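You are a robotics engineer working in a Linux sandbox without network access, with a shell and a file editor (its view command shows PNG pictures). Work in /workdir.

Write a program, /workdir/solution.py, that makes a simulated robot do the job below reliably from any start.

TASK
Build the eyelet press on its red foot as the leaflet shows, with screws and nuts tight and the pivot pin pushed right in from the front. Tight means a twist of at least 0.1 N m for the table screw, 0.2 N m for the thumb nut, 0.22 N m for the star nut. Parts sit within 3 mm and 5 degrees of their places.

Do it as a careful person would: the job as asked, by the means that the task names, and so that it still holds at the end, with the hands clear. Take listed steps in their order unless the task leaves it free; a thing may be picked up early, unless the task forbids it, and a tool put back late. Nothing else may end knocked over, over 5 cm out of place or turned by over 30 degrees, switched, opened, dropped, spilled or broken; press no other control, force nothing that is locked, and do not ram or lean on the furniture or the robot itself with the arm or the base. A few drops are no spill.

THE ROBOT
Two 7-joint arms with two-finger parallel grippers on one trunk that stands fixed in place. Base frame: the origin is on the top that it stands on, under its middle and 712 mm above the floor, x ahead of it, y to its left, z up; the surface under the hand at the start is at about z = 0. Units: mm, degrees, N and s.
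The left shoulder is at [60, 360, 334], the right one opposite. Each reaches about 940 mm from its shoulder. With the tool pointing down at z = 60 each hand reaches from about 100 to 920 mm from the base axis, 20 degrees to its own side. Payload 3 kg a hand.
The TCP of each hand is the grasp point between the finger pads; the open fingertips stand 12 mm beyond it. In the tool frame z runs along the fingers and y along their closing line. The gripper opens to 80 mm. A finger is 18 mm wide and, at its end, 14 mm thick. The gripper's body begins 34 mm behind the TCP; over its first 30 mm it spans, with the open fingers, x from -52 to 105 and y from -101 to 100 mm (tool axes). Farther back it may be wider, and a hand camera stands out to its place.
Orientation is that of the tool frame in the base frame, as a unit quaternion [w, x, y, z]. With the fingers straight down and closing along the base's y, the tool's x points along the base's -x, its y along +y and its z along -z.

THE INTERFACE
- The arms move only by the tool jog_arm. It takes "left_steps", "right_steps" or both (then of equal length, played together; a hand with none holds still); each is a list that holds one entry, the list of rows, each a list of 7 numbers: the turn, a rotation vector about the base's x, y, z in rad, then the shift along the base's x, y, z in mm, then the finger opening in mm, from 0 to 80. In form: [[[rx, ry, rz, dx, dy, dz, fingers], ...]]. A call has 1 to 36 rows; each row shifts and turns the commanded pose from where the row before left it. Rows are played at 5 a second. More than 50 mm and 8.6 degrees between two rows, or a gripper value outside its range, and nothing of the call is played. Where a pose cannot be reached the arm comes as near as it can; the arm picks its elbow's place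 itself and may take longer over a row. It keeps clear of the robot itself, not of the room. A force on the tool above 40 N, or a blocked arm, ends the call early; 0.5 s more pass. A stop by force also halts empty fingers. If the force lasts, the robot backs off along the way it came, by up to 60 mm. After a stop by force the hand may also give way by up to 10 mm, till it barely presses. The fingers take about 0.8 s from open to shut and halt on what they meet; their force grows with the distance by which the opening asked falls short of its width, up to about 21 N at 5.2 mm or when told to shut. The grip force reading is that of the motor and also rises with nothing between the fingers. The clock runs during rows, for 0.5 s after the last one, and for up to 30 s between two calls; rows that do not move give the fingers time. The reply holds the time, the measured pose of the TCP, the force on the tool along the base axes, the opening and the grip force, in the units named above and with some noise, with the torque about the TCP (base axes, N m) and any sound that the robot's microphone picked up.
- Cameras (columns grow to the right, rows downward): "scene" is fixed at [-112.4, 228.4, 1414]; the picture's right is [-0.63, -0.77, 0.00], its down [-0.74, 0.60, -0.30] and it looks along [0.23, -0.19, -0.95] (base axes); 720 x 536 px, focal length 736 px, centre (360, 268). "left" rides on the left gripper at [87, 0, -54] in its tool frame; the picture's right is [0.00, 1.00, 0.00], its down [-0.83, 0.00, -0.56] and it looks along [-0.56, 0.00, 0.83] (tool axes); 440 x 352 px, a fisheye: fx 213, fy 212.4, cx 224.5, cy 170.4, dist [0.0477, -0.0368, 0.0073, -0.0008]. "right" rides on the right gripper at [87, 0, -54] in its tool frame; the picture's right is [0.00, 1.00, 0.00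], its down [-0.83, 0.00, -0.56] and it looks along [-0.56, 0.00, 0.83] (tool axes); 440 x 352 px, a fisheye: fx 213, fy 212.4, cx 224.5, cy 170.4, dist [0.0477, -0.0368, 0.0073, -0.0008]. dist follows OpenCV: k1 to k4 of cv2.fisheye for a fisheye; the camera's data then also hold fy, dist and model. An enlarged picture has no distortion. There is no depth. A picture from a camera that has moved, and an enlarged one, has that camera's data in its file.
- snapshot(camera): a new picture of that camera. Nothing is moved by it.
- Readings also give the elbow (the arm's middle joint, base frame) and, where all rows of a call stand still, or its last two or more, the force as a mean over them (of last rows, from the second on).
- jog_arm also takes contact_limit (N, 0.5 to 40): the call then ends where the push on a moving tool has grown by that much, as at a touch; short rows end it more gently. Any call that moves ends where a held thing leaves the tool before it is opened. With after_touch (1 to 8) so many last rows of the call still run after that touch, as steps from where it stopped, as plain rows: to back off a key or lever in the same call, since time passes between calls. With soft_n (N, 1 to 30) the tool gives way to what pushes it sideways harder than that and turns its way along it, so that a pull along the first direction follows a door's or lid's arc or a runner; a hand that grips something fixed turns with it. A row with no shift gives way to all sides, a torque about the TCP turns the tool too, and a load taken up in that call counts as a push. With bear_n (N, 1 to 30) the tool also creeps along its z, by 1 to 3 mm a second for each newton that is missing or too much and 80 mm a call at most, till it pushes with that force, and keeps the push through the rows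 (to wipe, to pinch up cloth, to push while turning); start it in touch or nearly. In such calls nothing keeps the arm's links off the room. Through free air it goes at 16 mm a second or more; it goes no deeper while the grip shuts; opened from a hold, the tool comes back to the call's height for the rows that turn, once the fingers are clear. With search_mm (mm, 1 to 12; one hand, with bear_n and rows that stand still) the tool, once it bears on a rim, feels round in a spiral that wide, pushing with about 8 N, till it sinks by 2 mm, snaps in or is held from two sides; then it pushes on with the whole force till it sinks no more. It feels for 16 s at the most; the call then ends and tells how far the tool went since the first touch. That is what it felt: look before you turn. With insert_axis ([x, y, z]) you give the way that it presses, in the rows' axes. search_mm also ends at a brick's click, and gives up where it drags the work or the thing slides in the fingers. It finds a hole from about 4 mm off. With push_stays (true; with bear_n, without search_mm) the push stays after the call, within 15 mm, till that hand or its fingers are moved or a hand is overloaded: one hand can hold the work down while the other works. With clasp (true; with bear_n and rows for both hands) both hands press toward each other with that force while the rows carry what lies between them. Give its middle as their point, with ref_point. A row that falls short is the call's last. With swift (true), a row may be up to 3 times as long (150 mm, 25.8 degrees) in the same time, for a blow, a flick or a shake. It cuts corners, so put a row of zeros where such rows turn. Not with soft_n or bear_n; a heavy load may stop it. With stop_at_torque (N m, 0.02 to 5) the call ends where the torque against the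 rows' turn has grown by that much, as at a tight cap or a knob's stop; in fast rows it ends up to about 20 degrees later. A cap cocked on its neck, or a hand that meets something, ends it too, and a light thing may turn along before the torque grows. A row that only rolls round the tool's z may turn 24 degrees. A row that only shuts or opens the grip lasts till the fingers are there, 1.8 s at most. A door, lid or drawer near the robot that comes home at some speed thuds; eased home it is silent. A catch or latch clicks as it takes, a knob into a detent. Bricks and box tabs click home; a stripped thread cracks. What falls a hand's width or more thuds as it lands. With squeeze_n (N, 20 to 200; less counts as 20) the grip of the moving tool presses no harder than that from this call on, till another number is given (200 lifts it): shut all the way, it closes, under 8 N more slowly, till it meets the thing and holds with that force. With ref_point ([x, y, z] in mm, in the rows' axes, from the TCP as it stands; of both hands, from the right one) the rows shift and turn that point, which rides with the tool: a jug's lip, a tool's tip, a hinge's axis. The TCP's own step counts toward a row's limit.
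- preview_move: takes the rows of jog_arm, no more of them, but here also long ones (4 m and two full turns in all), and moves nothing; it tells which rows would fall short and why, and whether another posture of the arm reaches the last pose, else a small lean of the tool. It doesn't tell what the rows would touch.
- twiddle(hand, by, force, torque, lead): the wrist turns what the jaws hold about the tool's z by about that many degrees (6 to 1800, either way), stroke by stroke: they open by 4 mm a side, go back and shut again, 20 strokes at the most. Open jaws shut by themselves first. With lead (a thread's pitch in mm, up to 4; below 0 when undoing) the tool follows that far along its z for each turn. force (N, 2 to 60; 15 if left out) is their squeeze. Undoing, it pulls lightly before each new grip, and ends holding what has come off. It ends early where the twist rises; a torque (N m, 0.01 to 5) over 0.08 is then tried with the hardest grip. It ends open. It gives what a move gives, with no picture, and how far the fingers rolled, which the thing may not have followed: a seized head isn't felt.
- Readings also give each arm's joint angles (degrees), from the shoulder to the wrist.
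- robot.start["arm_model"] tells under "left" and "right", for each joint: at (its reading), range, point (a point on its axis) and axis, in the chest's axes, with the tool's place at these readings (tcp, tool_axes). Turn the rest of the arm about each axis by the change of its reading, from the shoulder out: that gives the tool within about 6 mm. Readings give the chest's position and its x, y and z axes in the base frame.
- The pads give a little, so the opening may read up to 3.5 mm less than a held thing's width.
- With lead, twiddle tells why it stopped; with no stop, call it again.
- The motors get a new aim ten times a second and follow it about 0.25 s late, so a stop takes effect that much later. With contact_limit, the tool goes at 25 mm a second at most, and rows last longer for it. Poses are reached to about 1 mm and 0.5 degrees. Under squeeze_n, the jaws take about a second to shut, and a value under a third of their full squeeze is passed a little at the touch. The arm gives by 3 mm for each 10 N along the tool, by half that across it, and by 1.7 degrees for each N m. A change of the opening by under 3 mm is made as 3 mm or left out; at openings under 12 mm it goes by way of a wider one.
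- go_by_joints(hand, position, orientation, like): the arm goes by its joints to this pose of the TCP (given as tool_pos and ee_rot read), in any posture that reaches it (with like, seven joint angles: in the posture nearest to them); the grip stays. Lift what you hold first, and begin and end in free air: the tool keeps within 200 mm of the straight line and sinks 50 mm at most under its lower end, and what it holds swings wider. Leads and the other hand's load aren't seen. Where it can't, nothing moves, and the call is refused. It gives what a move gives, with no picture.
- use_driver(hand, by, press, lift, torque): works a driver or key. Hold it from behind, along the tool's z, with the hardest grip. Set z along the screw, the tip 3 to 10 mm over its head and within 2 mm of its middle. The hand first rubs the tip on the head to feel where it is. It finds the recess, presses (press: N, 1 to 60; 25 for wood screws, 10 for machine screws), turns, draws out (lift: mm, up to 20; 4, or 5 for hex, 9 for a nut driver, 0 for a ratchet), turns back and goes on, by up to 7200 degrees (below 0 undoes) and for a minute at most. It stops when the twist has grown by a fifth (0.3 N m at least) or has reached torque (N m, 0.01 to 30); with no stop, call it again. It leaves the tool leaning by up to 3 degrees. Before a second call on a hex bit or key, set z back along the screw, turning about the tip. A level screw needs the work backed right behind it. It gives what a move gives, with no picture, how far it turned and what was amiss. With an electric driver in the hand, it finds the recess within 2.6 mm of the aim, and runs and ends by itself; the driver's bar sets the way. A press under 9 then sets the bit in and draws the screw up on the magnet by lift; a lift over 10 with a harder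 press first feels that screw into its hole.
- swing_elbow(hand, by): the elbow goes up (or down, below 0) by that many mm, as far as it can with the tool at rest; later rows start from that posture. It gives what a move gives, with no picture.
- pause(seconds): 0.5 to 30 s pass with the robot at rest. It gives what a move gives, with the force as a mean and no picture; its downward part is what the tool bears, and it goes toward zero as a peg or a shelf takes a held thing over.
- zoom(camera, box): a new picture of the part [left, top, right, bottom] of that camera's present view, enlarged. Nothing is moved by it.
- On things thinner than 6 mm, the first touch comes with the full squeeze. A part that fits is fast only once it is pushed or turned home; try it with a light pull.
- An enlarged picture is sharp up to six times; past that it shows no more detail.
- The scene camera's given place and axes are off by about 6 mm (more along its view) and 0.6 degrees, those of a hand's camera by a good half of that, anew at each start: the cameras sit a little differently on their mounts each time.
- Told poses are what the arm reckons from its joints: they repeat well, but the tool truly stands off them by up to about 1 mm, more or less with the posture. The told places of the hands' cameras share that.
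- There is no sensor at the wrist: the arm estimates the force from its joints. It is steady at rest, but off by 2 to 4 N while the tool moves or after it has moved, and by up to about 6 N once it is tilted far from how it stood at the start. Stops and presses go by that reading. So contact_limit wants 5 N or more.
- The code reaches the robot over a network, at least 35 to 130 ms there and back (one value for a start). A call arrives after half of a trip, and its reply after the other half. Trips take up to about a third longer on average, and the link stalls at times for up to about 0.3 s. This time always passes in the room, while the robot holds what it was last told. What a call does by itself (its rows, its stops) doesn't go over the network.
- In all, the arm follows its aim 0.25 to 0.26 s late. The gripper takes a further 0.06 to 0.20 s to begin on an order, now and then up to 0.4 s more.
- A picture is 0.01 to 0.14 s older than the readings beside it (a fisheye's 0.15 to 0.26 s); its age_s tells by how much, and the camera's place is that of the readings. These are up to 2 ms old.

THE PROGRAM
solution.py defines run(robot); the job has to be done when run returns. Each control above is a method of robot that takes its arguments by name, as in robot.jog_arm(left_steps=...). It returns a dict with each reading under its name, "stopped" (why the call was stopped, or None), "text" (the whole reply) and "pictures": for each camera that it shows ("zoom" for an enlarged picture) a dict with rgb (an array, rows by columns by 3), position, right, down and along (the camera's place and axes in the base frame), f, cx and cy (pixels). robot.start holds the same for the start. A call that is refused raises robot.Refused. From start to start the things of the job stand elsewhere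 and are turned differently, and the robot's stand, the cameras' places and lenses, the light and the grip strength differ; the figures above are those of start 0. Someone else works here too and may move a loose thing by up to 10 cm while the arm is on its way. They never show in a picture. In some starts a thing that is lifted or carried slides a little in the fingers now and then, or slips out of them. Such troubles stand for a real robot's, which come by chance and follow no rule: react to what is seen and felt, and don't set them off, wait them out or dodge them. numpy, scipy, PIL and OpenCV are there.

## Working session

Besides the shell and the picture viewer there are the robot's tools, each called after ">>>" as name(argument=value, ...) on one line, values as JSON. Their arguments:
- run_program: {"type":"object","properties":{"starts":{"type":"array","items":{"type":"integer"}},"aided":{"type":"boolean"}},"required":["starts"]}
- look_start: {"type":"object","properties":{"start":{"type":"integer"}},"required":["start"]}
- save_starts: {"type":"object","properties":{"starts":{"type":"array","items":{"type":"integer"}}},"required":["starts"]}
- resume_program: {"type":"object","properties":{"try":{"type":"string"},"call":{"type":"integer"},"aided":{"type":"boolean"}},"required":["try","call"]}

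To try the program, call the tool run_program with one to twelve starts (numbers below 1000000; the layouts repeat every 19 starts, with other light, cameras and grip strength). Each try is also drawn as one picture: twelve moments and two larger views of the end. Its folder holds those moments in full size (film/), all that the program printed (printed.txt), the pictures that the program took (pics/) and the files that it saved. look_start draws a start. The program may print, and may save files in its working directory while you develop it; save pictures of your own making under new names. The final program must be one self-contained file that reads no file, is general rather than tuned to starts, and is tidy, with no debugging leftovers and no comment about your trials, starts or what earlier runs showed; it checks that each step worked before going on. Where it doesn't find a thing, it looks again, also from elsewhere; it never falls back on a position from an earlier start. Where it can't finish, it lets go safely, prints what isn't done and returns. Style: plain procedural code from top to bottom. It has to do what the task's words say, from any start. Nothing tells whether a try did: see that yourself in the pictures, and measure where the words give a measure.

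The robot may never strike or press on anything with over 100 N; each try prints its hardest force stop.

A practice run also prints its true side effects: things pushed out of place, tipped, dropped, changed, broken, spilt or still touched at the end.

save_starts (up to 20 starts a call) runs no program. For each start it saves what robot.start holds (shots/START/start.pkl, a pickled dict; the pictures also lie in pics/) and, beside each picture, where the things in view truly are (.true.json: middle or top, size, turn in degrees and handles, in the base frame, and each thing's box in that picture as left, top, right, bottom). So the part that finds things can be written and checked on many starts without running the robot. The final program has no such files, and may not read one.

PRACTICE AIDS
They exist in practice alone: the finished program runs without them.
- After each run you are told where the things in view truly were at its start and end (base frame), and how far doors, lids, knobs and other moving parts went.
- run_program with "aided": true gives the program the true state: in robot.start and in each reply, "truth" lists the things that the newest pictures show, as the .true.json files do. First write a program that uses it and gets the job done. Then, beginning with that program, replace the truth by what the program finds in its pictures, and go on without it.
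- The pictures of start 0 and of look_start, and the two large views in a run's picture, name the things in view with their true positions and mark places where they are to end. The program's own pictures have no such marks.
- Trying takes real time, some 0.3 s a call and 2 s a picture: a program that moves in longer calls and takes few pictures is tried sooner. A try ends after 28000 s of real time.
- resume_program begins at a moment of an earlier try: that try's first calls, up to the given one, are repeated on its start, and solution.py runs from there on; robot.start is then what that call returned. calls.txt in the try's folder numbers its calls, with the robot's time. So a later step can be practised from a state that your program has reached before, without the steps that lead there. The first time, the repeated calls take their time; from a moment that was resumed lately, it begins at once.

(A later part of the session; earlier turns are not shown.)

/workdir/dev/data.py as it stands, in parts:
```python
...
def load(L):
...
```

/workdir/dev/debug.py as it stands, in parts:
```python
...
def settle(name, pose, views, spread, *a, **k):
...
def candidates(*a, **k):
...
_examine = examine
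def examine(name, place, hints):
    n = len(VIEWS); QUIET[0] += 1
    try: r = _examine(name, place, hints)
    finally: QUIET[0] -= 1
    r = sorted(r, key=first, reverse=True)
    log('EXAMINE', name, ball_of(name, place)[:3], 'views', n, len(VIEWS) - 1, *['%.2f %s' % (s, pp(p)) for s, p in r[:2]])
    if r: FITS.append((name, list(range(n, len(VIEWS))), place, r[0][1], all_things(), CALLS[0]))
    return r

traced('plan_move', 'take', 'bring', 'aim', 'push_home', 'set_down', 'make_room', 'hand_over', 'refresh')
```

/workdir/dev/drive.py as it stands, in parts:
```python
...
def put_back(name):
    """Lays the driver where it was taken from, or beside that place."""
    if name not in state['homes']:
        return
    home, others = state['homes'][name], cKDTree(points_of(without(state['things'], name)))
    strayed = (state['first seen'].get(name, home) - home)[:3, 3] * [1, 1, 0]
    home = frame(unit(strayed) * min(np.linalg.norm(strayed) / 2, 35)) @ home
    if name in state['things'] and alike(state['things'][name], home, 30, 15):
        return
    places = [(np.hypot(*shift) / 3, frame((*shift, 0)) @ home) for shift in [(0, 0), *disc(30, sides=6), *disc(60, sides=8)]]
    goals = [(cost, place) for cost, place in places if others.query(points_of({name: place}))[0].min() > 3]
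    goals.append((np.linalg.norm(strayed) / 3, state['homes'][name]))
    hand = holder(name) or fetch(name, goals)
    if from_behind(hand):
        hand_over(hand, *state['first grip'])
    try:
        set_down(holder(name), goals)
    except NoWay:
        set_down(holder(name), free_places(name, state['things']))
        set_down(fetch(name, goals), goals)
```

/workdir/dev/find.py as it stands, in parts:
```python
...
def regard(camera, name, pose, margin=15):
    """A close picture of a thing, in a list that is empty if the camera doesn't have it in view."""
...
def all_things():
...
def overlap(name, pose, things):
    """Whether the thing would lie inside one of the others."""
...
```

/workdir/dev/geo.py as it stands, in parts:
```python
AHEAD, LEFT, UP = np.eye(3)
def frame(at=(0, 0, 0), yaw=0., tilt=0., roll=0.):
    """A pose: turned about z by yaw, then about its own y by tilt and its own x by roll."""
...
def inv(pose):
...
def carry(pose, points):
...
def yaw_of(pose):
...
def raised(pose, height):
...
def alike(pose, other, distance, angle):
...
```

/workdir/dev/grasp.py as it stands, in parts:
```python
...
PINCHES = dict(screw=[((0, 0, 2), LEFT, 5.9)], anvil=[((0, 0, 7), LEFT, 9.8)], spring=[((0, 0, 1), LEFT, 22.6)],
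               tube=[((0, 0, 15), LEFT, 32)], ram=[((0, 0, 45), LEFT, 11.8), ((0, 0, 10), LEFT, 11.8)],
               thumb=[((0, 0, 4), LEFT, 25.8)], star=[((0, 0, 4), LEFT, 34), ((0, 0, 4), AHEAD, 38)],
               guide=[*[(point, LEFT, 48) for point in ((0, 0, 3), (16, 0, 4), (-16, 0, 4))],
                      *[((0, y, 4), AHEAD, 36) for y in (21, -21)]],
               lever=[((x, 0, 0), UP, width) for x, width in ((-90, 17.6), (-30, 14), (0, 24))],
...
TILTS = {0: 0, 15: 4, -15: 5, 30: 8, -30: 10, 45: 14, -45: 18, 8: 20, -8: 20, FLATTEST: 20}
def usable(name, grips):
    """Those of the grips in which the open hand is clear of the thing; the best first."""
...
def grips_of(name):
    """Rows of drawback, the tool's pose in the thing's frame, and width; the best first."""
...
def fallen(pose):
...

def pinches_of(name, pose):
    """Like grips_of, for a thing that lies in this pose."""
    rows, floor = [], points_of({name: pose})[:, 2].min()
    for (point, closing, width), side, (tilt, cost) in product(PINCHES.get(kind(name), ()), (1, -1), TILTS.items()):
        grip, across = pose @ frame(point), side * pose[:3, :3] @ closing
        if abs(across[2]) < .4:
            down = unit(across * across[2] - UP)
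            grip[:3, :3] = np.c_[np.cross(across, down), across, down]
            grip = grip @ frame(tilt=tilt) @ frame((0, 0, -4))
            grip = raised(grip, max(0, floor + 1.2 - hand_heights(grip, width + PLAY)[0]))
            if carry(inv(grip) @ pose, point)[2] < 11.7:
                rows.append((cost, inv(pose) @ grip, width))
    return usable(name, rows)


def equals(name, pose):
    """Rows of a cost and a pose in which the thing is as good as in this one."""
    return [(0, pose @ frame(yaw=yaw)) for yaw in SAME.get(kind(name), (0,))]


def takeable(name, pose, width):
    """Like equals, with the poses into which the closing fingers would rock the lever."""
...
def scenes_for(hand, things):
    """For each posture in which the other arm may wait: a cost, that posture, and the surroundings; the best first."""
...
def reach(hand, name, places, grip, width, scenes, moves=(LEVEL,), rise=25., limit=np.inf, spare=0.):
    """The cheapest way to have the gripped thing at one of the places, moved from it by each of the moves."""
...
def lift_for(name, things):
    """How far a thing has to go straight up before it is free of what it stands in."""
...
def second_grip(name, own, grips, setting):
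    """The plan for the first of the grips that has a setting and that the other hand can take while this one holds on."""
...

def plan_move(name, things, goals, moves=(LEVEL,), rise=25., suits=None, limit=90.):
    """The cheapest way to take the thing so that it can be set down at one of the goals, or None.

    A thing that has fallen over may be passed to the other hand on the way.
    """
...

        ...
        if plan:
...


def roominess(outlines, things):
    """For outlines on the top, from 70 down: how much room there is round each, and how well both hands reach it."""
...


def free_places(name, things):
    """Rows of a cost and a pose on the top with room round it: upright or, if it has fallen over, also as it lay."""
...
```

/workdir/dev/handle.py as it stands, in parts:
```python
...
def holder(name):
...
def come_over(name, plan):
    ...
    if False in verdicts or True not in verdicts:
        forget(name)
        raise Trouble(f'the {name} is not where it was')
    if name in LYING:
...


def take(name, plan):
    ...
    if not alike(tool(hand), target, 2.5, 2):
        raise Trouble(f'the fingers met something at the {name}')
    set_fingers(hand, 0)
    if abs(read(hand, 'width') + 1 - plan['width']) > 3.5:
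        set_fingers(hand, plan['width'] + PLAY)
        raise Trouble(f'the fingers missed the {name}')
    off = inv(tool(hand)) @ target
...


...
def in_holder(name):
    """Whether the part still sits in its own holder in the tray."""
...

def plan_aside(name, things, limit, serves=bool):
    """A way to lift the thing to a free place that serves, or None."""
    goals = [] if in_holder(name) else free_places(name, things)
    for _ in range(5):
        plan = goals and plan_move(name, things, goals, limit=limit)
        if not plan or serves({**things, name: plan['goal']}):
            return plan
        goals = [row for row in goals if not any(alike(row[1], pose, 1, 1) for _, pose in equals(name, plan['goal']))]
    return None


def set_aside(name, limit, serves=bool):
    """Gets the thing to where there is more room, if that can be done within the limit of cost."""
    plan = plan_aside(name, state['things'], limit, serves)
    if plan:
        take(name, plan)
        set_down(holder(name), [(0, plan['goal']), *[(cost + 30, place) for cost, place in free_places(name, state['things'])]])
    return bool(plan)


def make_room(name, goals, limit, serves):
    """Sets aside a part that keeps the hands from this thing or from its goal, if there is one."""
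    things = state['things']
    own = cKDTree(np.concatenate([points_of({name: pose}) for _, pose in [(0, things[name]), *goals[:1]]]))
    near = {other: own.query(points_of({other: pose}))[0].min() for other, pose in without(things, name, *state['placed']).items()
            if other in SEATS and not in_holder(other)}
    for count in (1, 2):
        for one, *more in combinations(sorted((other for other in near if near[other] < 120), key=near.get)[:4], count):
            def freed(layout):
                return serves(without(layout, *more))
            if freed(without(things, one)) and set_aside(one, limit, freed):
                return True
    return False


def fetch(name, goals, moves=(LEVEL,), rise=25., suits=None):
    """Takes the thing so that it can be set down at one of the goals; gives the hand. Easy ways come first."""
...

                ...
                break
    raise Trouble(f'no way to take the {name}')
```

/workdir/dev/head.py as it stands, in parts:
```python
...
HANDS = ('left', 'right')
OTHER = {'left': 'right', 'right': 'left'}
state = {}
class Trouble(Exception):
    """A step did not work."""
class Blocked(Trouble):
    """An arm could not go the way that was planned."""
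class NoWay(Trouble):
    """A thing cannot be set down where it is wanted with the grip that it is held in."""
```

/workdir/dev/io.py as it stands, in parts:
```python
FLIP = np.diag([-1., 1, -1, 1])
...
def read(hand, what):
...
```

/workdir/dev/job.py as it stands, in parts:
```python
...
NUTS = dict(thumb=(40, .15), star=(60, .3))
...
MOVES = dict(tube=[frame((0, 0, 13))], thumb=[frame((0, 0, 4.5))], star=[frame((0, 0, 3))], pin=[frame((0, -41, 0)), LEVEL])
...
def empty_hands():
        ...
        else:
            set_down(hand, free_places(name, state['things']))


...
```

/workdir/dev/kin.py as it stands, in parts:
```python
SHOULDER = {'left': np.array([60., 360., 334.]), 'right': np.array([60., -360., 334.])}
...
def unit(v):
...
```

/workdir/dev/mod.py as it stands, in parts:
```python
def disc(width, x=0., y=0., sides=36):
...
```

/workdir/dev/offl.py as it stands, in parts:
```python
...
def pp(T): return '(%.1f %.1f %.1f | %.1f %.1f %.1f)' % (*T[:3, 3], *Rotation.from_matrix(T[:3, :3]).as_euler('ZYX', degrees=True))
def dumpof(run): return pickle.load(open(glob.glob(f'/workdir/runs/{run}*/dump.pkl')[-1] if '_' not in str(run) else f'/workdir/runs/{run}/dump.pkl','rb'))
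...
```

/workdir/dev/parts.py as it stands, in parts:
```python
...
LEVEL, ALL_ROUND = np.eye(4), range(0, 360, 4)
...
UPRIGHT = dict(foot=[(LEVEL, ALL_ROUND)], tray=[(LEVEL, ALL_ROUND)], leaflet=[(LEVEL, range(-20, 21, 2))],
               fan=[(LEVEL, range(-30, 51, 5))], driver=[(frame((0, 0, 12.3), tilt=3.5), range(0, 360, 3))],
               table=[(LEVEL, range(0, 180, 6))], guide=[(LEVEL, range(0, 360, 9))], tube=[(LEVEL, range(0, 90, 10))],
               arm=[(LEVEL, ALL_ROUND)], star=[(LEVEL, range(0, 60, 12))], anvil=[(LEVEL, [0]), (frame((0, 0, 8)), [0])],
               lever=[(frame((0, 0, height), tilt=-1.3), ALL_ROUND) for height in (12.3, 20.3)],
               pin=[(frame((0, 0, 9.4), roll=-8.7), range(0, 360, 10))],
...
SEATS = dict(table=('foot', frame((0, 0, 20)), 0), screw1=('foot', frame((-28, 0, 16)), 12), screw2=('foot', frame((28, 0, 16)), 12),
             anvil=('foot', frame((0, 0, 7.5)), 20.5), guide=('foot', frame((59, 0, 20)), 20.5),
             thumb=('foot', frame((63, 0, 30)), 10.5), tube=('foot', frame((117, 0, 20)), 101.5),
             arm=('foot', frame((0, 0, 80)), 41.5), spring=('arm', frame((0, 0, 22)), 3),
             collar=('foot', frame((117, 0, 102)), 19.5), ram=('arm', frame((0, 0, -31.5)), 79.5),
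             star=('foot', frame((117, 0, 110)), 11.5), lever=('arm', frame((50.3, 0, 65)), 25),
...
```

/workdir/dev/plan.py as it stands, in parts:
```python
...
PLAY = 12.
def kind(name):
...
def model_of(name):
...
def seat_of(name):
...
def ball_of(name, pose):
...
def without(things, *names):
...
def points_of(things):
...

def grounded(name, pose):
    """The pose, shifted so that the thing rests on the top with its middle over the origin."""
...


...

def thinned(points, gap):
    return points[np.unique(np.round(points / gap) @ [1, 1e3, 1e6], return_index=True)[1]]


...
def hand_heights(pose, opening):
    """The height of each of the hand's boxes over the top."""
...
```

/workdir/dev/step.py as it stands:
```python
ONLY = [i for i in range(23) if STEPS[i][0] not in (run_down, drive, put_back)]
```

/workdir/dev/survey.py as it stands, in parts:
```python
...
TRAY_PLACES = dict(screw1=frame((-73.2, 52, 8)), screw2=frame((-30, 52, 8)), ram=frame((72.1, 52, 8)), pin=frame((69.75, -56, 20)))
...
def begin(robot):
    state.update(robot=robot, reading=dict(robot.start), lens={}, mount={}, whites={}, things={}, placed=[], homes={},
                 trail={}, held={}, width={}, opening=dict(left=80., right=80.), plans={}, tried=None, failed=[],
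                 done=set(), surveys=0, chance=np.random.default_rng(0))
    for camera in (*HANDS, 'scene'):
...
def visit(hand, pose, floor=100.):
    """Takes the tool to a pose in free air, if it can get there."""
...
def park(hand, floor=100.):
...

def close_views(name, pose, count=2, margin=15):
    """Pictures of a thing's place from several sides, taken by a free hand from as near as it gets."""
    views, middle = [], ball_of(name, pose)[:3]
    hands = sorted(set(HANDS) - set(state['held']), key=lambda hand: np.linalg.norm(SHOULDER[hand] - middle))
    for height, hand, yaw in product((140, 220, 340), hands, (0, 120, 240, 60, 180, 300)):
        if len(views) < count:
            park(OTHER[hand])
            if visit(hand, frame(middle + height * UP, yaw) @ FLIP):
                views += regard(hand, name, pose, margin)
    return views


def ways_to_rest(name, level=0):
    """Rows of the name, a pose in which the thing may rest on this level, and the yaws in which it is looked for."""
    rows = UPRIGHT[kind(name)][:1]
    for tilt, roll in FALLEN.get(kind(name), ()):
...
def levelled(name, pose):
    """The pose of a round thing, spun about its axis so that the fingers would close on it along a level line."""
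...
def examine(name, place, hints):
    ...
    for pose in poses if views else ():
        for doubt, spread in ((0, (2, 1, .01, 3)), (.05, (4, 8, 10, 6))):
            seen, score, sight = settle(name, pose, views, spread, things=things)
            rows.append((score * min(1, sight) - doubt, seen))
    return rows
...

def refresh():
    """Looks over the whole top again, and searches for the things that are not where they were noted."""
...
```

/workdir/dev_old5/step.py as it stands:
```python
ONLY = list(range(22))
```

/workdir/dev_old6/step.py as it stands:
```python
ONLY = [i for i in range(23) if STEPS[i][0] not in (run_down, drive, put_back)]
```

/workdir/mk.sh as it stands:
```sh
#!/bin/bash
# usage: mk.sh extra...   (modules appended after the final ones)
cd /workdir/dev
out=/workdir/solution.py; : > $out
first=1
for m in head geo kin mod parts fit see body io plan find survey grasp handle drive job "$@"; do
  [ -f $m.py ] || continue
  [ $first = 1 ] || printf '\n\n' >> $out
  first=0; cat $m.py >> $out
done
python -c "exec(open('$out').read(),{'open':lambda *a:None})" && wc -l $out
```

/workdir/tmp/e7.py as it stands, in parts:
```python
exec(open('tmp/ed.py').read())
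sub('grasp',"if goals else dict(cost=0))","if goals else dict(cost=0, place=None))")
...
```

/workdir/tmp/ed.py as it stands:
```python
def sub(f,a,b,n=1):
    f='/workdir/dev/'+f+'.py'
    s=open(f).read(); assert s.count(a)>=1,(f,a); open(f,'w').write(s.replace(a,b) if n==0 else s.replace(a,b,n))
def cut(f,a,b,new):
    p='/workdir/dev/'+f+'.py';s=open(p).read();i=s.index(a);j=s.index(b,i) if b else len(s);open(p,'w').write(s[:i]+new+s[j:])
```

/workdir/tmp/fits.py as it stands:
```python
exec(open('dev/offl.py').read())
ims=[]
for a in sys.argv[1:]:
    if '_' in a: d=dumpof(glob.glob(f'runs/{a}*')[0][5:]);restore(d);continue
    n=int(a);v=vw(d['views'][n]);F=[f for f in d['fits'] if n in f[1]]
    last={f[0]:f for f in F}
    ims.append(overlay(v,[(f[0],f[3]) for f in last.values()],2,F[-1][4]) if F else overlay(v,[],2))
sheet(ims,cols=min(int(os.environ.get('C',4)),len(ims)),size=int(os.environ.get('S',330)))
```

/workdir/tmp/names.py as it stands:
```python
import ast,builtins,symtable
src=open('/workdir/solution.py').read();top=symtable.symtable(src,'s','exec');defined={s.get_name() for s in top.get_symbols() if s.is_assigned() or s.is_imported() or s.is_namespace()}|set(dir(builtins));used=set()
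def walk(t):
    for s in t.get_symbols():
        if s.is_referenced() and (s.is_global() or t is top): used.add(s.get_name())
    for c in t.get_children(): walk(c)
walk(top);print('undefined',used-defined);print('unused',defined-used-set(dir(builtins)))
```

```bash
cd /workdir && python - <<'P'
exec(open('tmp/ed.py').read())
cut('plan','def grounded','def thinned','''def lowest(name, pose):
    return points_of({name: pose})[:, 2].min()


def grounded(name, pose):
    """The pose, shifted so that the thing rests on the top with its middle over the origin."""
    return frame(-np.r_[ball_of(name, pose)[:2], lowest(name, pose)]) @ pose


def level_at(point, things):
    """The height of the top at this place, or of the plate that lies there."""
    points = points_of({name: things[name] for name in ('tray', 'foot', 'table') if name in things})
    return points[(np.linalg.norm((points - point)[:, :2], axis=1) < 4) & (points[:, 2] < 29), 2].max(initial=0).round(1)


''')
cut('survey','def close_views','def ways_to_rest','''def close_views(name, pose, count=2, margin=15):
    """Pictures of a thing's place from several sides, taken by a free hand from as near as it gets."""
    views, middle = [], ball_of(name, pose)[:3]
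    hands = sorted(set(HANDS) - set(state['held']), key=lambda hand: np.linalg.norm(SHOULDER[hand] - middle))
    inward = unit((state['things']['foot'][:3, 3] - middle) * [1, 1, 0])
    offsets = [height * UP + aside * inward for height, aside in ((140, 0), (220, 0), (160, 100), (240, 160), (340, 0))]
    for offset, hand, yaw in product(offsets, hands, (0, 120, 240, 60, 180, 300)):
        if len(views) < count:
            park(OTHER[hand])
            if visit(hand, frame(middle + offset, yaw) @ FLIP):
                views += regard(hand, name, pose, margin)
    return views


''')
cut('survey','def examine','def refresh','''def examine(name, place, hints):
    """Searches round a place from near by, for the thing resting in any way or leaning. Gives rows of a score and a pose."""
    views, things, rows = close_views(name, place, 3, 40), all_things(), []
    middle = ball_of(name, place)[:3]
    poses = [pose for pose in hints if np.linalg.norm((ball_of(name, pose)[:3] - middle)[:2]) < 50]
    for level in {level_at(middle + [*shift, 0], things) for shift in [(0, 0), *disc(30, sides=4), *disc(70, sides=8)]}:
        poses += [raised(pose, level - lowest(name, pose)) for _, _, pose in candidates(ways_to_rest(name, level), views, 45, 1.5, 0, 6)
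                  if level_at(ball_of(name, pose)[:3], things) < level + 1]
    for pose in poses if views else ():
        for doubt, spread in ((0, (2, .3, .01, 3)), (.05, (4, 8, 10, 6))):
            seen, score, sight = settle(name, pose, views, spread, things=things)
            if lowest(name, seen) > min(8, lowest(name, pose)) - 1.5 and not overlap(name, seen, without(things, 'foot', *state['placed'])):
                rows.append((score * min(1, sight) - doubt, raised(seen, max(0, -lowest(name, seen)))))
    return rows


def hints_for(name):
    """Poses in which a lost thing may be: where it was last, in its seat, or standing or leaning in a hole of the tray."""
    hints = state['trail'].get(name, [])[:3]
    if name in SEATS and SEATS[name][0] in ['foot', *state['placed']]:
        hints += [raised(seat_of(name), height) for height in np.arange(0, SEATS[name][2] + 4, 7)]
    for other, place in TRAY_PLACES.items():
        if kind(other) == kind(name) and 'tray' in state['things']:
            leans = [frame((0, 0, 5), yaw, 25) for yaw in range(0, 360, 45) if kind(name) == 'screw']
            hints += [state['things']['tray'] @ place @ lean for lean in [LEVEL, *leans]]
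    return hints


def search(name, views):
    """Finds a lost thing, however it lies: the views suggest places, and a hand looks at these from near by."""
    hints = hints_for(name)
    likely = [(score - (np.linalg.norm((pose - hints[0])[:2, 3]) / 3000 if name in state['trail'] else 0), pose)
              for score, _, pose in candidates(ways_to_rest(name), views, 120, count=10)]
    places = [pose for score, pose in sorted(likely, key=first, reverse=True) if score > .1]
    rows, been = [(.27, None)], []
    for place in [*places[:2], *hints, *places[2:]]:
        middle = ball_of(name, place)[:2]
        if max(rows, key=first)[0] < .42 and len(been) < 7 and all(np.linalg.norm(middle - other) > 30 for other in been):
            been.append(middle)
            rows += [(score - .07 * sum(alike(pose, other, 8, 181) for other in state['doubted']), pose)
                     for score, pose in examine(name, place, hints)]
    pose = max(rows, key=first)[1]
    if pose is not None:
        state['things'][name] = levelled(name, pose)


def forget(name):
    """Notes that a thing is no longer where it was."""
    state['trail'].setdefault(name, []).insert(0, state['things'].pop(name))


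def doubt(name):
    """Notes that what was taken for this thing may be something else."""
    state['doubted'].append(state['things'][name])
    forget(name)


''')
sub('survey',"for doubt, spread in","for less, spread in");sub('survey',"min(1, sight) - doubt,","min(1, sight) - less,")
sub('survey',"failed=[],\n","failed=[], doubted=[],\n")
sub('handle',"""        forget(name)
        raise Trouble(f'the {name} is not where it was')""","""        doubt(name)
        raise Trouble(f'the {name} is not where it was')""")
sub('handle',"""    raise Trouble(f'no way to take the {name}')""","""    doubt(name)
    raise Trouble(f'no way to take the {name}')""")
cut('grasp','def pinches_of','def equals','''def pinches_of(name, pose, spots):
    """Like grips_of, for a thing that lies in this pose and is pinched at one of these spots."""
    rows, floor = [], max(0, lowest(name, pose))
    for (point, closing, width), side, (tilt, cost) in product(spots, (1, -1), TILTS.items()):
        grip, across = pose @ frame(point), side * pose[:3, :3] @ closing
        if abs(across[2]) < .4:
            down = unit(across * across[2] - UP)
            grip[:3, :3] = np.c_[np.cross(across, down), across, down]
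            grip = grip @ frame(tilt=tilt) @ frame((np.clip(tilt / 3, -5, 5), 0, -4))
            grip = raised(grip, max(0, floor + 1.2 - hand_heights(grip, width + PLAY)[0]))
            if carry(inv(grip) @ pose, point)[2] < 11.7:
                rows.append((cost, inv(pose) @ grip, width))
    return usable(name, rows)


def clutches_of(name, pose):
    """Pinches from any side. A thing may turn in them, so they only serve to get it into the open."""
    skin, middle, spots = points_of({name: pose}), ball_of(name, pose)[:3], list(PINCHES.get(kind(name), ()))
    for across in np.c_[disc(2, sides=18)[:9], np.zeros(9)]:
        extent = (skin - middle) @ across
        if np.ptp(extent) + PLAY < 80:
            spots.append((carry(inv(pose), middle + across * (extent.max() + extent.min()) / 2), across @ pose[:3, :3], np.ptp(extent)))
    return [(drawback + 15, grip, width) for drawback, grip, width in pinches_of(name, pose, spots)]


''')
cut('grasp','def plan_move','def roominess','''def plan_move(name, things, goals, moves=(LEVEL,), rise=25., suits=None, limit=90., anyhow=False):
    """The cheapest way to take the thing so that it can be set down at one of the goals, or None.

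    A thing that has fallen over may be passed to the other hand on the way.
    """
    scenes, best = {hand: scenes_for(hand, without(things, name)) for hand in HANDS}, None
    usual = clutches_of(name, things[name]) if anyhow else [row for row in grips_of(name) if not suits or suits(row[1])]
    pinches = pinches_of(name, things[name], PINCHES.get(kind(name), ())) if fallen(things[name]) and not anyhow else []
    for (drawback, grip, width), hand in product(pinches + usual, HANDS):
        places = [(0, things[name])] if anyhow else takeable(name, things[name], width)
        taking = drawback + 2 < limit and reach(hand, name, places, grip, width, scenes[hand],
                                                rise=lift_for(name, things), limit=limit - drawback)

        def setting(grip, width, extra, hand=OTHER[hand]):
            spent = drawback + taking['cost'] + extra
            plan = spent + 1 < limit and (not suits or suits(grip)) and (
                reach(hand, name, goals, grip, width, scenes[hand], moves, rise, limit - spent) if goals else dict(cost=0, place=None))
            return plan and dict(taking, total=spent + plan['cost'], goal=plan['place'], anyhow=anyhow)
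        plan = taking and (setting(grip, width, 0, hand) or pinches and second_grip(name, (grip, width), usual, setting))
        if plan:
            best, limit = plan, plan['total']
    return best


''')
cut('grasp','def free_places',None,'''def free_places(name, things, as_it_lay=False):
    """Rows of a cost and a pose on the top with room round it, for the thing upright or as it lay."""
    others, last, rows = without(things, name), things[name] if name in things else state['trail'][name][0], []
    spots = np.array([[x, y] for x in range(140, 520, 20) for y in range(-420, 421, 20)], float)
    resting = grounded(name, last) if as_it_lay else UPRIGHT[kind(name)][0][0]
    for yaw in range(0, 360, 45):
        outline = thinned(carry(frame(yaw=yaw) @ resting, model_of(name)['skin']) * [1, 1, 0], 15)
        room = roominess(spots[:, None] + outline[:, :2], others)
        for _ in range(4):
            best = spots[room.argmax()]
            rows.append(((70 - room.max()) / 6, frame((*best, 0), yaw) @ resting))
            room[np.linalg.norm(spots - best, axis=1) < 90] = -np.inf
    return rows
''')
cut('handle','def plan_aside','def make_room','''def plan_aside(name, things, limit, serves=bool):
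    """A way to lift the thing to a free place that serves, or None. One that has been lost may also be moved just as it lies."""
    for anyhow in () if in_holder(name) else (False, True)[:1 + (name in state['trail'])]:
        goals = free_places(name, things, anyhow)
        for _ in range(5):
            plan = plan_move(name, things, goals, limit=limit, anyhow=anyhow)
            if not plan:
                break
            if serves({**things, name: plan['goal']}):
                return plan
            goals = [row for row in goals if not any(alike(row[1], pose, 1, 1) for _, pose in equals(name, plan['goal']))] or goals
    return None


def put_aside(hand, wanted=()):
    """Sets the held thing down where it is wanted or else at any free place, upright if it can be."""
    name = state['held'][hand][0]
    set_down(hand, [*wanted, *[(cost + 30 + 15 * lying, place) for lying in (False, True)
                               for cost, place in free_places(name, state['things'], lying)]])


def set_aside(name, limit, serves=bool):
    """Gets the thing to where there is more room, if that can be done within the limit of cost."""
    plan = plan_aside(name, state['things'], limit, serves)
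    if plan:
        take(name, plan)
        put_aside(holder(name), [(0, plan['goal'])])
        if plan['anyhow']:
            forget(name)
            raise Trouble(f'the {name} has to be looked at again')
    return bool(plan)


''')
sub('handle',"""    if abs(read(hand, 'width') + 1 - plan['width']) > 3.5:""","""    if read(hand, 'width') < 2.5 or abs(read(hand, 'width') + 1 - plan['width']) > 3.5 and not plan['anyhow']:""")
sub('job',"set_down(hand, free_places(name, state['things']))","put_aside(hand)")
sub('drive',"set_down(holder(name), free_places(name, state['things']))","put_aside(holder(name))")
P
cat > tmp/casetest.py <<'P'
exec(open('dev/offl.py').read())
def log(*a): pass
C=pickle.load(open('tmp/cases.pkl','rb'))
def desc(p):
    T=p['place']@p['grip']
    return '%s t%d y%d w%.0f:%.0f'%(p['hand'][0],np.degrees(np.arcsin(T[2,0])),yaw_of(T@FLIP),p['width'],p.get('total',p['cost']))+(' then' if 'then' in p else '')+(' anyhow' if p['anyhow'] else '')
def take(n,p):
    print('   take',n,desc(p));state['homes'].setdefault(n,th[n]);forget(n)
    h,g,w=(OTHER[p['hand']],*p['then']) if 'then' in p else (p['hand'],p['grip'],p['width'])
    state['held'][h]=n,inv(g);state['width'][h]=w
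def set_down(h,goals):
    n,hold=state['held'][h];p=reach(h,n,goals,inv(hold),state['width'][h],scenes_for(h,th),spare=2)
    if not p: raise NoWay('no set down '+n)
    del state['held'][h];th[n]=p['place'];print('   down',n,pp(p['place']),round(p['cost']))
for k in map(int,sys.argv[1:]):
    s,n,st=C[k];state.clear();state.update(st,doubted=[]);state['reading']={h+'_joint angles':[-45,-30,0,115,0,95,0] for h in HANDS};th=state['things'];state['failed']=[]
    th[n]=raised(th[n],level_at(ball_of(n,th[n])[:3],th)-lowest(n,th[n]));print('==',k,s,n,pp(th[n]));t=time.time()
    moves=MOVES.get(n,[LEVEL]);entry=SEATS[n][2]
    for _ in range(2):
        try: fetch(n,equals(n,seat_of(n)),moves,25 if n=='pin' else max(25,entry+6)-moves[0][2,3],upright if n in NUTS else firm);break
        except Trouble as e:
            print('  ',e);th[n]=levelled(n,state['trail'][n][0])
            if 'again' not in str(e): break
    print('   %.0fs'%(time.time()-t),flush=True)
P
(timeout 550 python tmp/casetest.py 0 1 3 4 > tmp/c1.txt 2>&1 & timeout 550 python tmp/casetest.py 5 6 9 10 11 > tmp/c2.txt 2>&1; wait); cat tmp/c1.txt tmp/c2.txt
```

```text
== 0 57 screw1 (463.4 -259.3 2.8 | -19.7 -81.5 0.0)
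   take screw1 r t-14 y-10 w12:37 anyhow
   down screw1 (148.9 15.9 2.8 | -154.7 -81.5 0.0) 1
   the screw1 has to be looked at again
   take screw1 r t0 y-154 w6:21 then
   29s
== 1 57 spring (520.7 181.9 11.6 | -159.9 -89.4 -177.0)
   take spring r t0 y23 w23:32 then
   8s
== 3 59 screw2 (394.6 -264.5 20.1 | 79.4 -76.0 -0.8)
   take screw2 l t14 y-130 w17:24 anyhow
   down screw2 (129.1 -96.6 2.6 | 169.4 -76.0 -0.8) 1
   the screw2 has to be looked at again
   take screw2 l t14 y-11 w6:18 then
   30s
== 4 59 anvil (178.0 -477.3 4.7 | -123.5 -76.0 -0.0)
   take anvil r t44 y-49 w34:43 anyhow
   down anvil (153.6 -110.2 4.7 | -33.5 -76.0 -0.0) 2
   the anvil has to be looked at again
   take anvil l t14 y146 w10:19 then
   43s
== 5 59 tube (230.4 -106.4 16.0 | -81.0 90.0 -175.6)
   take tube l t0 y-30 w68:27 anyhow
   down tube (180.6 -202.8 16.0 | -126.0 90.0 -175.6) 9
   the tube has to be looked at again
   take tube l t0 y-130 w32:20 then
   36s
== 6 62 anvil (156.6 -193.7 4.7 | 30.6 -76.0 -0.0)
   take anvil l t0 y-149 w10:29 then
   2s
== 9 64 screw2 (388.5 -305.9 10.8 | -28.2 -81.5 0.0)
   take screw2 l t44 y-170 w19:53 anyhow
   down screw2 (209.8 46.4 2.8 | 151.8 -81.5 0.0) 5
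   the screw2 has to be looked at again
   take screw2 r t0 y151 w6:15 then
   28s
== 10 64 anvil (337.5 12.7 4.7 | -92.0 -76.0 -0.0)
   take anvil r t0 y90 w20:24 anyhow
   down anvil (263.8 180.9 4.7 | 178.0 -76.0 -0.0) 1
   the anvil has to be looked at again
   take anvil r t0 y-2 w10:14 then
   31s
== 11 64 spring (143.6 270.2 11.3 | 143.8 -90.0 -1.2)
   take spring r t-29 y130 w28:45 anyhow
   down spring (307.1 118.3 11.3 | -171.2 -90.0 -1.2) 2
   the spring has to be looked at again
   take spring r t0 y-172 w23:12 then
   55s
```

```bash
cd /workdir && python - <<'P'
exec(open('tmp/ed.py').read())
sub('grasp',"(drawback + 15, grip, width) for drawback","(drawback + 12 + width / 6, grip, width) for drawback")
sub('handle',"""            forget(name)
            raise Trouble(f'the {name} has to be looked at again')
""","""            forget(name)
            search(name, [])
        if name not in state['things']:
            raise Trouble(f'the {name} has rolled away')
""")
P
for s in 57 59 62 64; do echo == $s; grep -n "TROUBLE" runs/038_start$s/log.txt | grep -v "purpose\|no way to take\|slide along" | cut -c1-170; done
```

```text
== 57
65:[266 249s] TROUBLE mount table the table is not where it was
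387:[1956 1984s] TROUBLE mount arm the right arm was stopped on its way
405:[2083 2100s] TROUBLE mount arm the right arm was stopped on its way
597:[3379 3404s] TROUBLE mount star the star is not to be found
648:[3719 3841s] TROUBLE mount star the fingers missed the lever
673:[3888 4059s] TROUBLE mount star the fingers missed the lever
682:[3995 4148s] TROUBLE mount lever the fingers missed the lever
690:[4099 4241s] TROUBLE mount lever the fingers missed the lever
698:[4206 4332s] TROUBLE mount lever the fingers missed the lever
706:[4317 4429s] TROUBLE mount lever the fingers missed the lever
714:[4419 4527s] TROUBLE mount lever the fingers missed the lever
== 59
277:[1494 1145s] TROUBLE mount anvil no free way for the left arm
294:[1578 1219s] TROUBLE mount anvil the right hand was stopped: stopped in row 5 (right hand): the held thing left the tool; the commanded pose is now the measured one
== 62
309:[1454 1443s] TROUBLE mount tube the right hand was stopped: stopped in row 4 (right hand): the held thing left the tool; the commanded pose is now the measured one
460:[2379 2476s] TROUBLE mount collar the collar is not where it was
549:[3015 3162s] TROUBLE mount spring the spring is not in its seat
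565:[3142 3265s] TROUBLE mount spring the spring is not to be found
595:[3441 3474s] TROUBLE mount ram the ram is not where it was
626:[3625 3688s] TROUBLE mount ram the left hand was stopped: stopped in row 6 (left hand): the held thing left the tool; the commanded pose is now the measured one
646:[3769 3836s] TROUBLE mount ram the fingers met something at the ram
== 64
442:[2460 2339s] TROUBLE mount tube the left arm was stopped on its way
457:[2564 2407s] TROUBLE mount tube the left arm was stopped on its way
543:[2935 2891s] TROUBLE mount arm the arm did not go home
697:[4056 3998s] TROUBLE mount ram the ram is not where it was
733:[4239 4210s] TROUBLE mount ram the ram is not in its seat
795:[4660 4709s] TROUBLE mount lever the lever is not where it was
945:[5611 5890s] TROUBLE mount pin the pin did not go home
970:[5744 6033s] TROUBLE mount pin the pin did not go home
987:[5768 6070s] TROUBLE mount pin the pin did not go home
998:[5882 6172s] TROUBLE mount pin the fingers met something at the pin
```

```bash
cd /workdir && f(){ sed -n "$2p" runs/038_start$1/log.txt | sed -E 's/ +/ /g; s/\[ /[/g' | cut -c1-${3:-260}; echo; }; f 57 384,387; f 57 403,405;  f 57 640,648; f 59 274,277; f 59 290,294; f 64 439,442; f 64 532,543 200; f 62 453,460; f 62 544,549
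```

```text
[1953 1975s] fit arm [1182] hold d [0.04 -0.03 0.04] [0. 0.04 -0.02] score 0.54 sight 0.92
[1955 1983s] MARK held arm
[1956 1984s] > go_by_joints heard: thud / stopped (right hand): the held thing left the tool; the commanded pose is now the measured one
[1956 1984s] TROUBLE mount arm the right arm was stopped on its way

[2081 2097s] meeting 0.15999009986128962 1 [30.27 -33.2 -3.33 147.26 48.77 53.23 -179. ] [33.7 -30.97 -5.29 151.86 52.22 47.33 25. ]
[2083 2100s] > go_by_joints heard: thud / stopped (right hand): the held thing left the tool; the commanded pose is now the measured one
[2083 2100s] TROUBLE mount arm the right arm was stopped on its way

[3693 3757s] MARK search lever
[3693 3757s] found lever (325.2 99.8 10.7 | -2.4 -0.8 0.1) 0.59 0.46 0.39 0.24 0.23 0.23 0.22 0.20 0.20 0.12
[3706 3788s] found lever (324.6 103.2 7.2 | -0.8 1.2 90.1) 0.42 0.27 0.27 0.26 0.24 0.22
[3706 3788s] EXAMINE lever [266.24 103.72 10.69] views 2195 2197 0.43 (324.2 102.8 7.3 | -1.0 1.2 90.1) 0.37 (324.2 102.6 11.9 | -1.2 -1.3 85.8)
[3706 3788s] RESULT lever ('(324.2 102.8 7.3 | -1.0 1.2 90.1)', array([265.26, 102.81, 9.5 ]))
[3710 3824s] fit lever [2198] d [-0.5 0.74 0. ] [-0. -0. 0.41] score 0.43 sight 0.55
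[3712 3830s] fit lever [2199] d [1.15 0.37 0. ] [-0. -0. -0.11] score 0.40 sight 0.54
[3712 3830s] fit lever [2198, 2199] d [0.12 -0.5 0.29] [-0. -0.05 -0.09] score 0.38 sight 1.05
[3719 3841s] TROUBLE mount star the fingers missed the lever

[1491 1123s] fit collar [955, 1016, 973, 987, 1002] d [-0.13 0.03 -0. ] [-0. -0. -0.] score 0.69 sight 4.00
[1491 1123s] fit star [954, 986, 972, 1016, 1001] d [-0.08 -0.02 0. ] [-0. -0. -0.] score 0.64 sight 4.00
[1491 1123s] fit lever [958, 989, 1003, 1018] d [0.02 0.11 -0. ] [-0. -0. -0.02] score 0.59 sight 3.30
[1494 1145s] TROUBLE mount anvil no free way for the left arm

[1566 1199s] fit anvil [1084] d [0.23 0.48 -0.01] [0. 0. -0.03] score 0.69 sight 1.00
[1568 1206s] fit anvil [1085] d [-0.58 -0.21 -0.01] [-0. -0. 0.02] score 0.58 sight 1.00
[1577 1218s] fit anvil [1086] hold d [-0.16 0.08 0. ] [-0. -0.02 0. ] score 0.55 sight 0.50
[1578 1219s] > jog_arm stopped in row 5 (right hand): the held thing left the tool; the commanded pose is now the measured one
[1578 1219s] TROUBLE mount anvil the right hand was stopped: stopped in row 5 (right hand): the held thing left the tool; the commanded pose is now the measured one

[2456 2334s] REFUSED go_by_joints it found no way there; nothing moved
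[2457 2336s] REFUSED go_by_joints it found no way there; nothing moved
[2460 2339s] > jog_arm left hand out of reach, approached as far as the arm can: row 2 (row 2: the arm would meet the robot's body; short by 4.0 mm and 3.0 degrees)
[2460 2339s] TROUBLE mount tube the left arm was stopped on its way

[2921 2860s] fit foot [1941, 1942, 1943] d [-0.36 0.27 -0. ] [0. 0. 0.03] score 0.62 sight 0.68
[2928 2873s] > jog_arm stopped in row 21 (right hand): the force on the tool changed by as much as was asked; the commanded pose now lies on the row's line, as far along as the tool got
[2928 2873s] stuck, left 9.7
[2929 2877s] pushed, left 8.0
[2930 2878s] > jog_arm stopped in row 4 (right hand): the force on the tool changed by as much as was asked; the commanded pose now lies on the row's line, as far along as the tool got
[2930 2878s] stuck, left 7.2
[2931 2882s] pushed, left 7.0
[2932 2883s] > jog_arm stopped in row 3 (right hand): the force on the tool changed by as much as was asked; the commanded pose now lies on the row's line, as far along as the tool got
[2932 2883s] stuck, left 6.6
[2933 2887s] pushed, left 6.5
[2934 2888s] > jog_arm stopped in row 3 (right hand): the force on the tool changed by as much as was asked; the commanded pose now lies on the row's line, as far along as the tool got
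[2935 2891s] TROUBLE mount arm the arm did not go home

[2333 2398s] EXAMINE collar [333.58 -151.96 106. ] views 1384 1386 0.17 (299.9 -191.2 19.6 | 0.0 -0.0 0.0) 0.16 (328.1 -185.0 19.1 | 0.0 0.0 0.0)
[2349 2423s] found collar (142.3 -198.3 0.6 | 0.0 0.0 0.0) 0.27 0.26 0.20 0.18
[2349 2423s] EXAMINE collar [155.01 -191.4 3.24] views 1387 1389 0.31 (141.6 -198.9 0.6 | 0.0 0.0 0.0) 0.26 (142.1 -198.7 0.1 | 0.0 0.0 -0.8)
[2372 2461s] found collar (507.4 69.9 0.3 | 0.0 0.0 -0.0) 0.24 0.05 0.00 0.00 0.00
[2372 2461s] EXAMINE collar [491.12 24.34 6.51] views 1390 1392 0.21 (506.2 69.4 0.2 | 0.0 -0.0 -0.0) 0.06 (507.9 70.6 1.9 | 0.1 -2.3 -0.9)
[2372 2461s] RESULT collar ('(141.6 -198.9 0.6 | 177.0 -0.0 0.0)', array([141.63, -198.85, 4.6 ]))
[2379 2476s] fit collar [1393] d [0.44 -3.36 0. ] [0. -0. -0.01] score 0.19 sight 1.00
[2379 2476s] TROUBLE mount collar the collar is not where it was

[3008 3150s] found ram (275.2 -394.4 5.7 | 86.7 86.3 -0.0) 0.31 0.31 0.29 0.28 0.27 0.16
[3008 3150s] found ram (278.3 -356.3 10.0 | 87.1 86.3 0.0) 0.24 0.24 0.21 0.17 0.17 0.12
[3008 3150s] EXAMINE ram [278.83 -330.62 44.2 ] views 1790 1792 0.28 (275.2 -394.3 5.7 | 86.7 86.3 -0.0) 0.28 (281.3 -277.9 3.9 | -92.7 86.3 0.0)
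[3008 3150s] RESULT ram ('(369.4 -78.6 34.0 | -88.1 -86.3 -0.0)', array([366.64, -34.55, 39.4 ]))
[3015 3162s] fit spring [1793, 1794] d [0.05 0.22 -0.13] [-0.13 0.81 -0.03] score 0.13 sight 1.19
[3015 3162s] TROUBLE mount spring the spring is not in its seat
```

```bash
cd /workdir && f(){ sed -n "$2p" runs/038_start$1/log.txt | sed -E 's/ +/ /g; s/\[ /[/g' | cut -c1-${3:-200}; echo; }; f 57 374,384; f 57 396,403; cat > tmp/q.py <<'P'
exec(open('dev/offl.py').read())
d=dumpof('038_start57')
for i,m in enumerate(d['marks']):
    if 1800<m[1]<2300: print(i,m[0],m[1],{h:(n,pp(inv(T)@FLIP)) for h,(n,T) in m[2]['held'].items()},m[2]['width'])
P
python tmp/q.py; C=4 S=400 python tmp/fits.py 038_start57 1182 2195 2196 2199
```

```text
[1927 1916s] fit collar [1116, 1159, 1132, 1145] d [-0.43 -0.01 -0. ] [-0. 0. 0.] score 0.58 sight 4.00
[1927 1916s] fit star [1107, 1127, 1139, 1167, 1153] d [0.13 -0.3 0. ] [0. 0. -0.06] score 0.59 sight 4.00
[1927 1916s] fit lever [1113, 1143, 1156, 1170] d [0.16 -0.1 -0. ] [-0. 0. -0.1] score 0.56 sight 3.66
[1927 1916s] MARK search arm
[1927 1916s] found arm (228.7 36.3 -0.3 | 129.3 -0.0 0.0) 0.56 0.41 0.35 0.31 0.30 0.25 0.24 0.22 0.21 0.15
[1939 1944s] found arm (226.8 36.3 0.3 | 129.5 -0.0 -0.0) 0.59 0.30 0.26 0.23 0.20 0.20
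[1939 1944s] EXAMINE arm [191.27 81.84 38.65] views 1177 1179 0.54 (226.8 36.3 0.3 | 129.5 -0.0 -0.0) 0.48 (226.9 36.5 0.2 | 129.5 -0.1 -0.2)
[1939 1944s] RESULT arm ('(226.8 36.3 0.3 | 129.5 -0.0 -0.0)', array([189.25, 81.74, 39.33]))
[1947 1963s] fit arm [1180] d [-0.28 -0.85 -0.01] [-0. 0. -0.23] score 0.56 sight 1.00
[1949 1969s] fit arm [1181] d [0.06 0.51 -0.01] [-0. 0. 0.1] score 0.48 sight 1.00
[1953 1975s] fit arm [1182] hold d [0.04 -0.03 0.04] [0. 0.04 -0.02] score 0.54 sight 0.92

[2046 2017s] found arm (234.1 36.8 17.7 | 150.8 -0.0 -92.0) 0.68 0.46 0.34 0.33 0.29 0.24 0.24 0.20 0.19 0.19
[2059 2047s] found arm (233.0 37.4 17.8 | 151.2 0.0 -92.0) 0.68 0.51 0.32 0.30 0.18 0.17
[2059 2047s] EXAMINE arm [177.28 46.24 17.31] views 1259 1261 0.62 (233.0 37.4 17.8 | 151.2 0.0 -92.0) 0.54 (232.9 37.2 17.5 | 151.2 0.2 -90.7)
[2059 2047s] RESULT arm ('(233.0 37.4 17.8 | 151.2 0.0 -92.0)', array([176.07, 46.07, 17.41]))
[2068 2071s] fit arm [1262] d [-1.34 -0.73 -0.01] [-0. -0. -0.15] score 0.61 sight 1.00
[2070 2077s] fit arm [1263] d [0.55 0.23 0.01] [-0. -0. -0.4] score 0.54 sight 1.00
[2079 2089s] fit arm [1264] hold d [0.42 0.79 0.03] [0.07 -0.02 0.53] score 0.64 sight 0.66
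[2081 2097s] meeting 0.15999009986128962 1 [30.27 -33.2 -3.33 147.26 48.77 53.23 -179. ] [33.7 -30.97 -5.29 151.86 52.22 47.33 25. ]

34 mount tube 1817 {} {'right': 31.9, 'left': 25.0}
35 clear_ground arm 1817 {} {'right': 31.9, 'left': 25.0}
36 trouble 1837 {'right': ('arm', '(49.4 0.0 72.4 | -180.0 15.0 -0.0)')} {'right': 25.4, 'left': 25.0}
37 search arm 1927 {} {'right': 25.4, 'left': 25.0}
38 held arm 1955 {'right': ('arm', '(49.7 -0.0 71.6 | 180.0 14.7 0.0)')} {'right': 25.4, 'left': 25.0}
39 trouble 1956 {'right': ('arm', '(49.7 -0.0 71.6 | 180.0 14.7 0.0)')} {'right': 25.4, 'left': 25.0}
40 search arm 2046 {} {'right': 25.4, 'left': 25.0}
41 trouble 2083 {'right': ('arm', '(82.0 -2.9 10.8 | -0.0 -0.5 90.1)')} {'right': 22.0, 'left': 25.0}
42 search arm 2176 {} {'right': 22.0, 'left': 25.0}
43 held arm 2230 {'left': ('arm', '(49.8 0.0 69.7 | -179.7 -0.3 -0.0)')} {'right': 22.0, 'left': 25.4}
44 mount arm 2252 {} {'right': 22.0, 'left': 25.4}
45 held spring 2274 {'right': ('spring', '(-0.2 0.0 24.8 | 0.0 -15.2 -0.0)')} {'right': 21.8, 'left': 25.4}
46 trouble 2279 {'right': ('spring', '(-0.2 -0.0 23.3 | 0.0 -15.0 -0.0)')} {'right': 21.8, 'left': 25.4}
```

View /workdir/tmp/a.png

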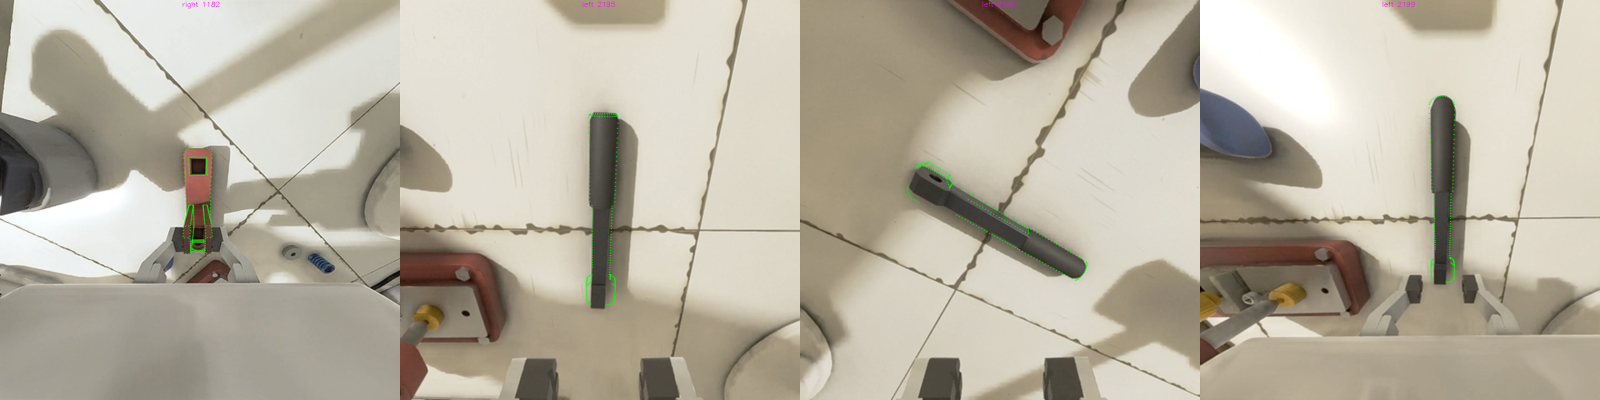

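```bash
cd /workdir && python - <<'P'
exec(open('tmp/ed.py').read())
sub('survey',"poses = [pose for pose in hints if","poses = [pose for pose in [place, *hints] if")
sub('handle',"""        raise Trouble(f'the fingers met something at the {name}')""","""        doubt(name)
        raise Blocked(f'the fingers met something at the {name}')""")
sub('handle',"""        raise Trouble(f'the fingers missed the {name}')""","""        doubt(name)
        raise Blocked(f'the fingers missed the {name}')""")
P
echo "ONLY = list(range(23))" > dev/step.py; ./mk.sh debug step t2; python tmp/names.py
```

```text
2338 /workdir/solution.py
undefined {'BLOB', 'FIRST_CALL'}
unused {'ONLY'}
```

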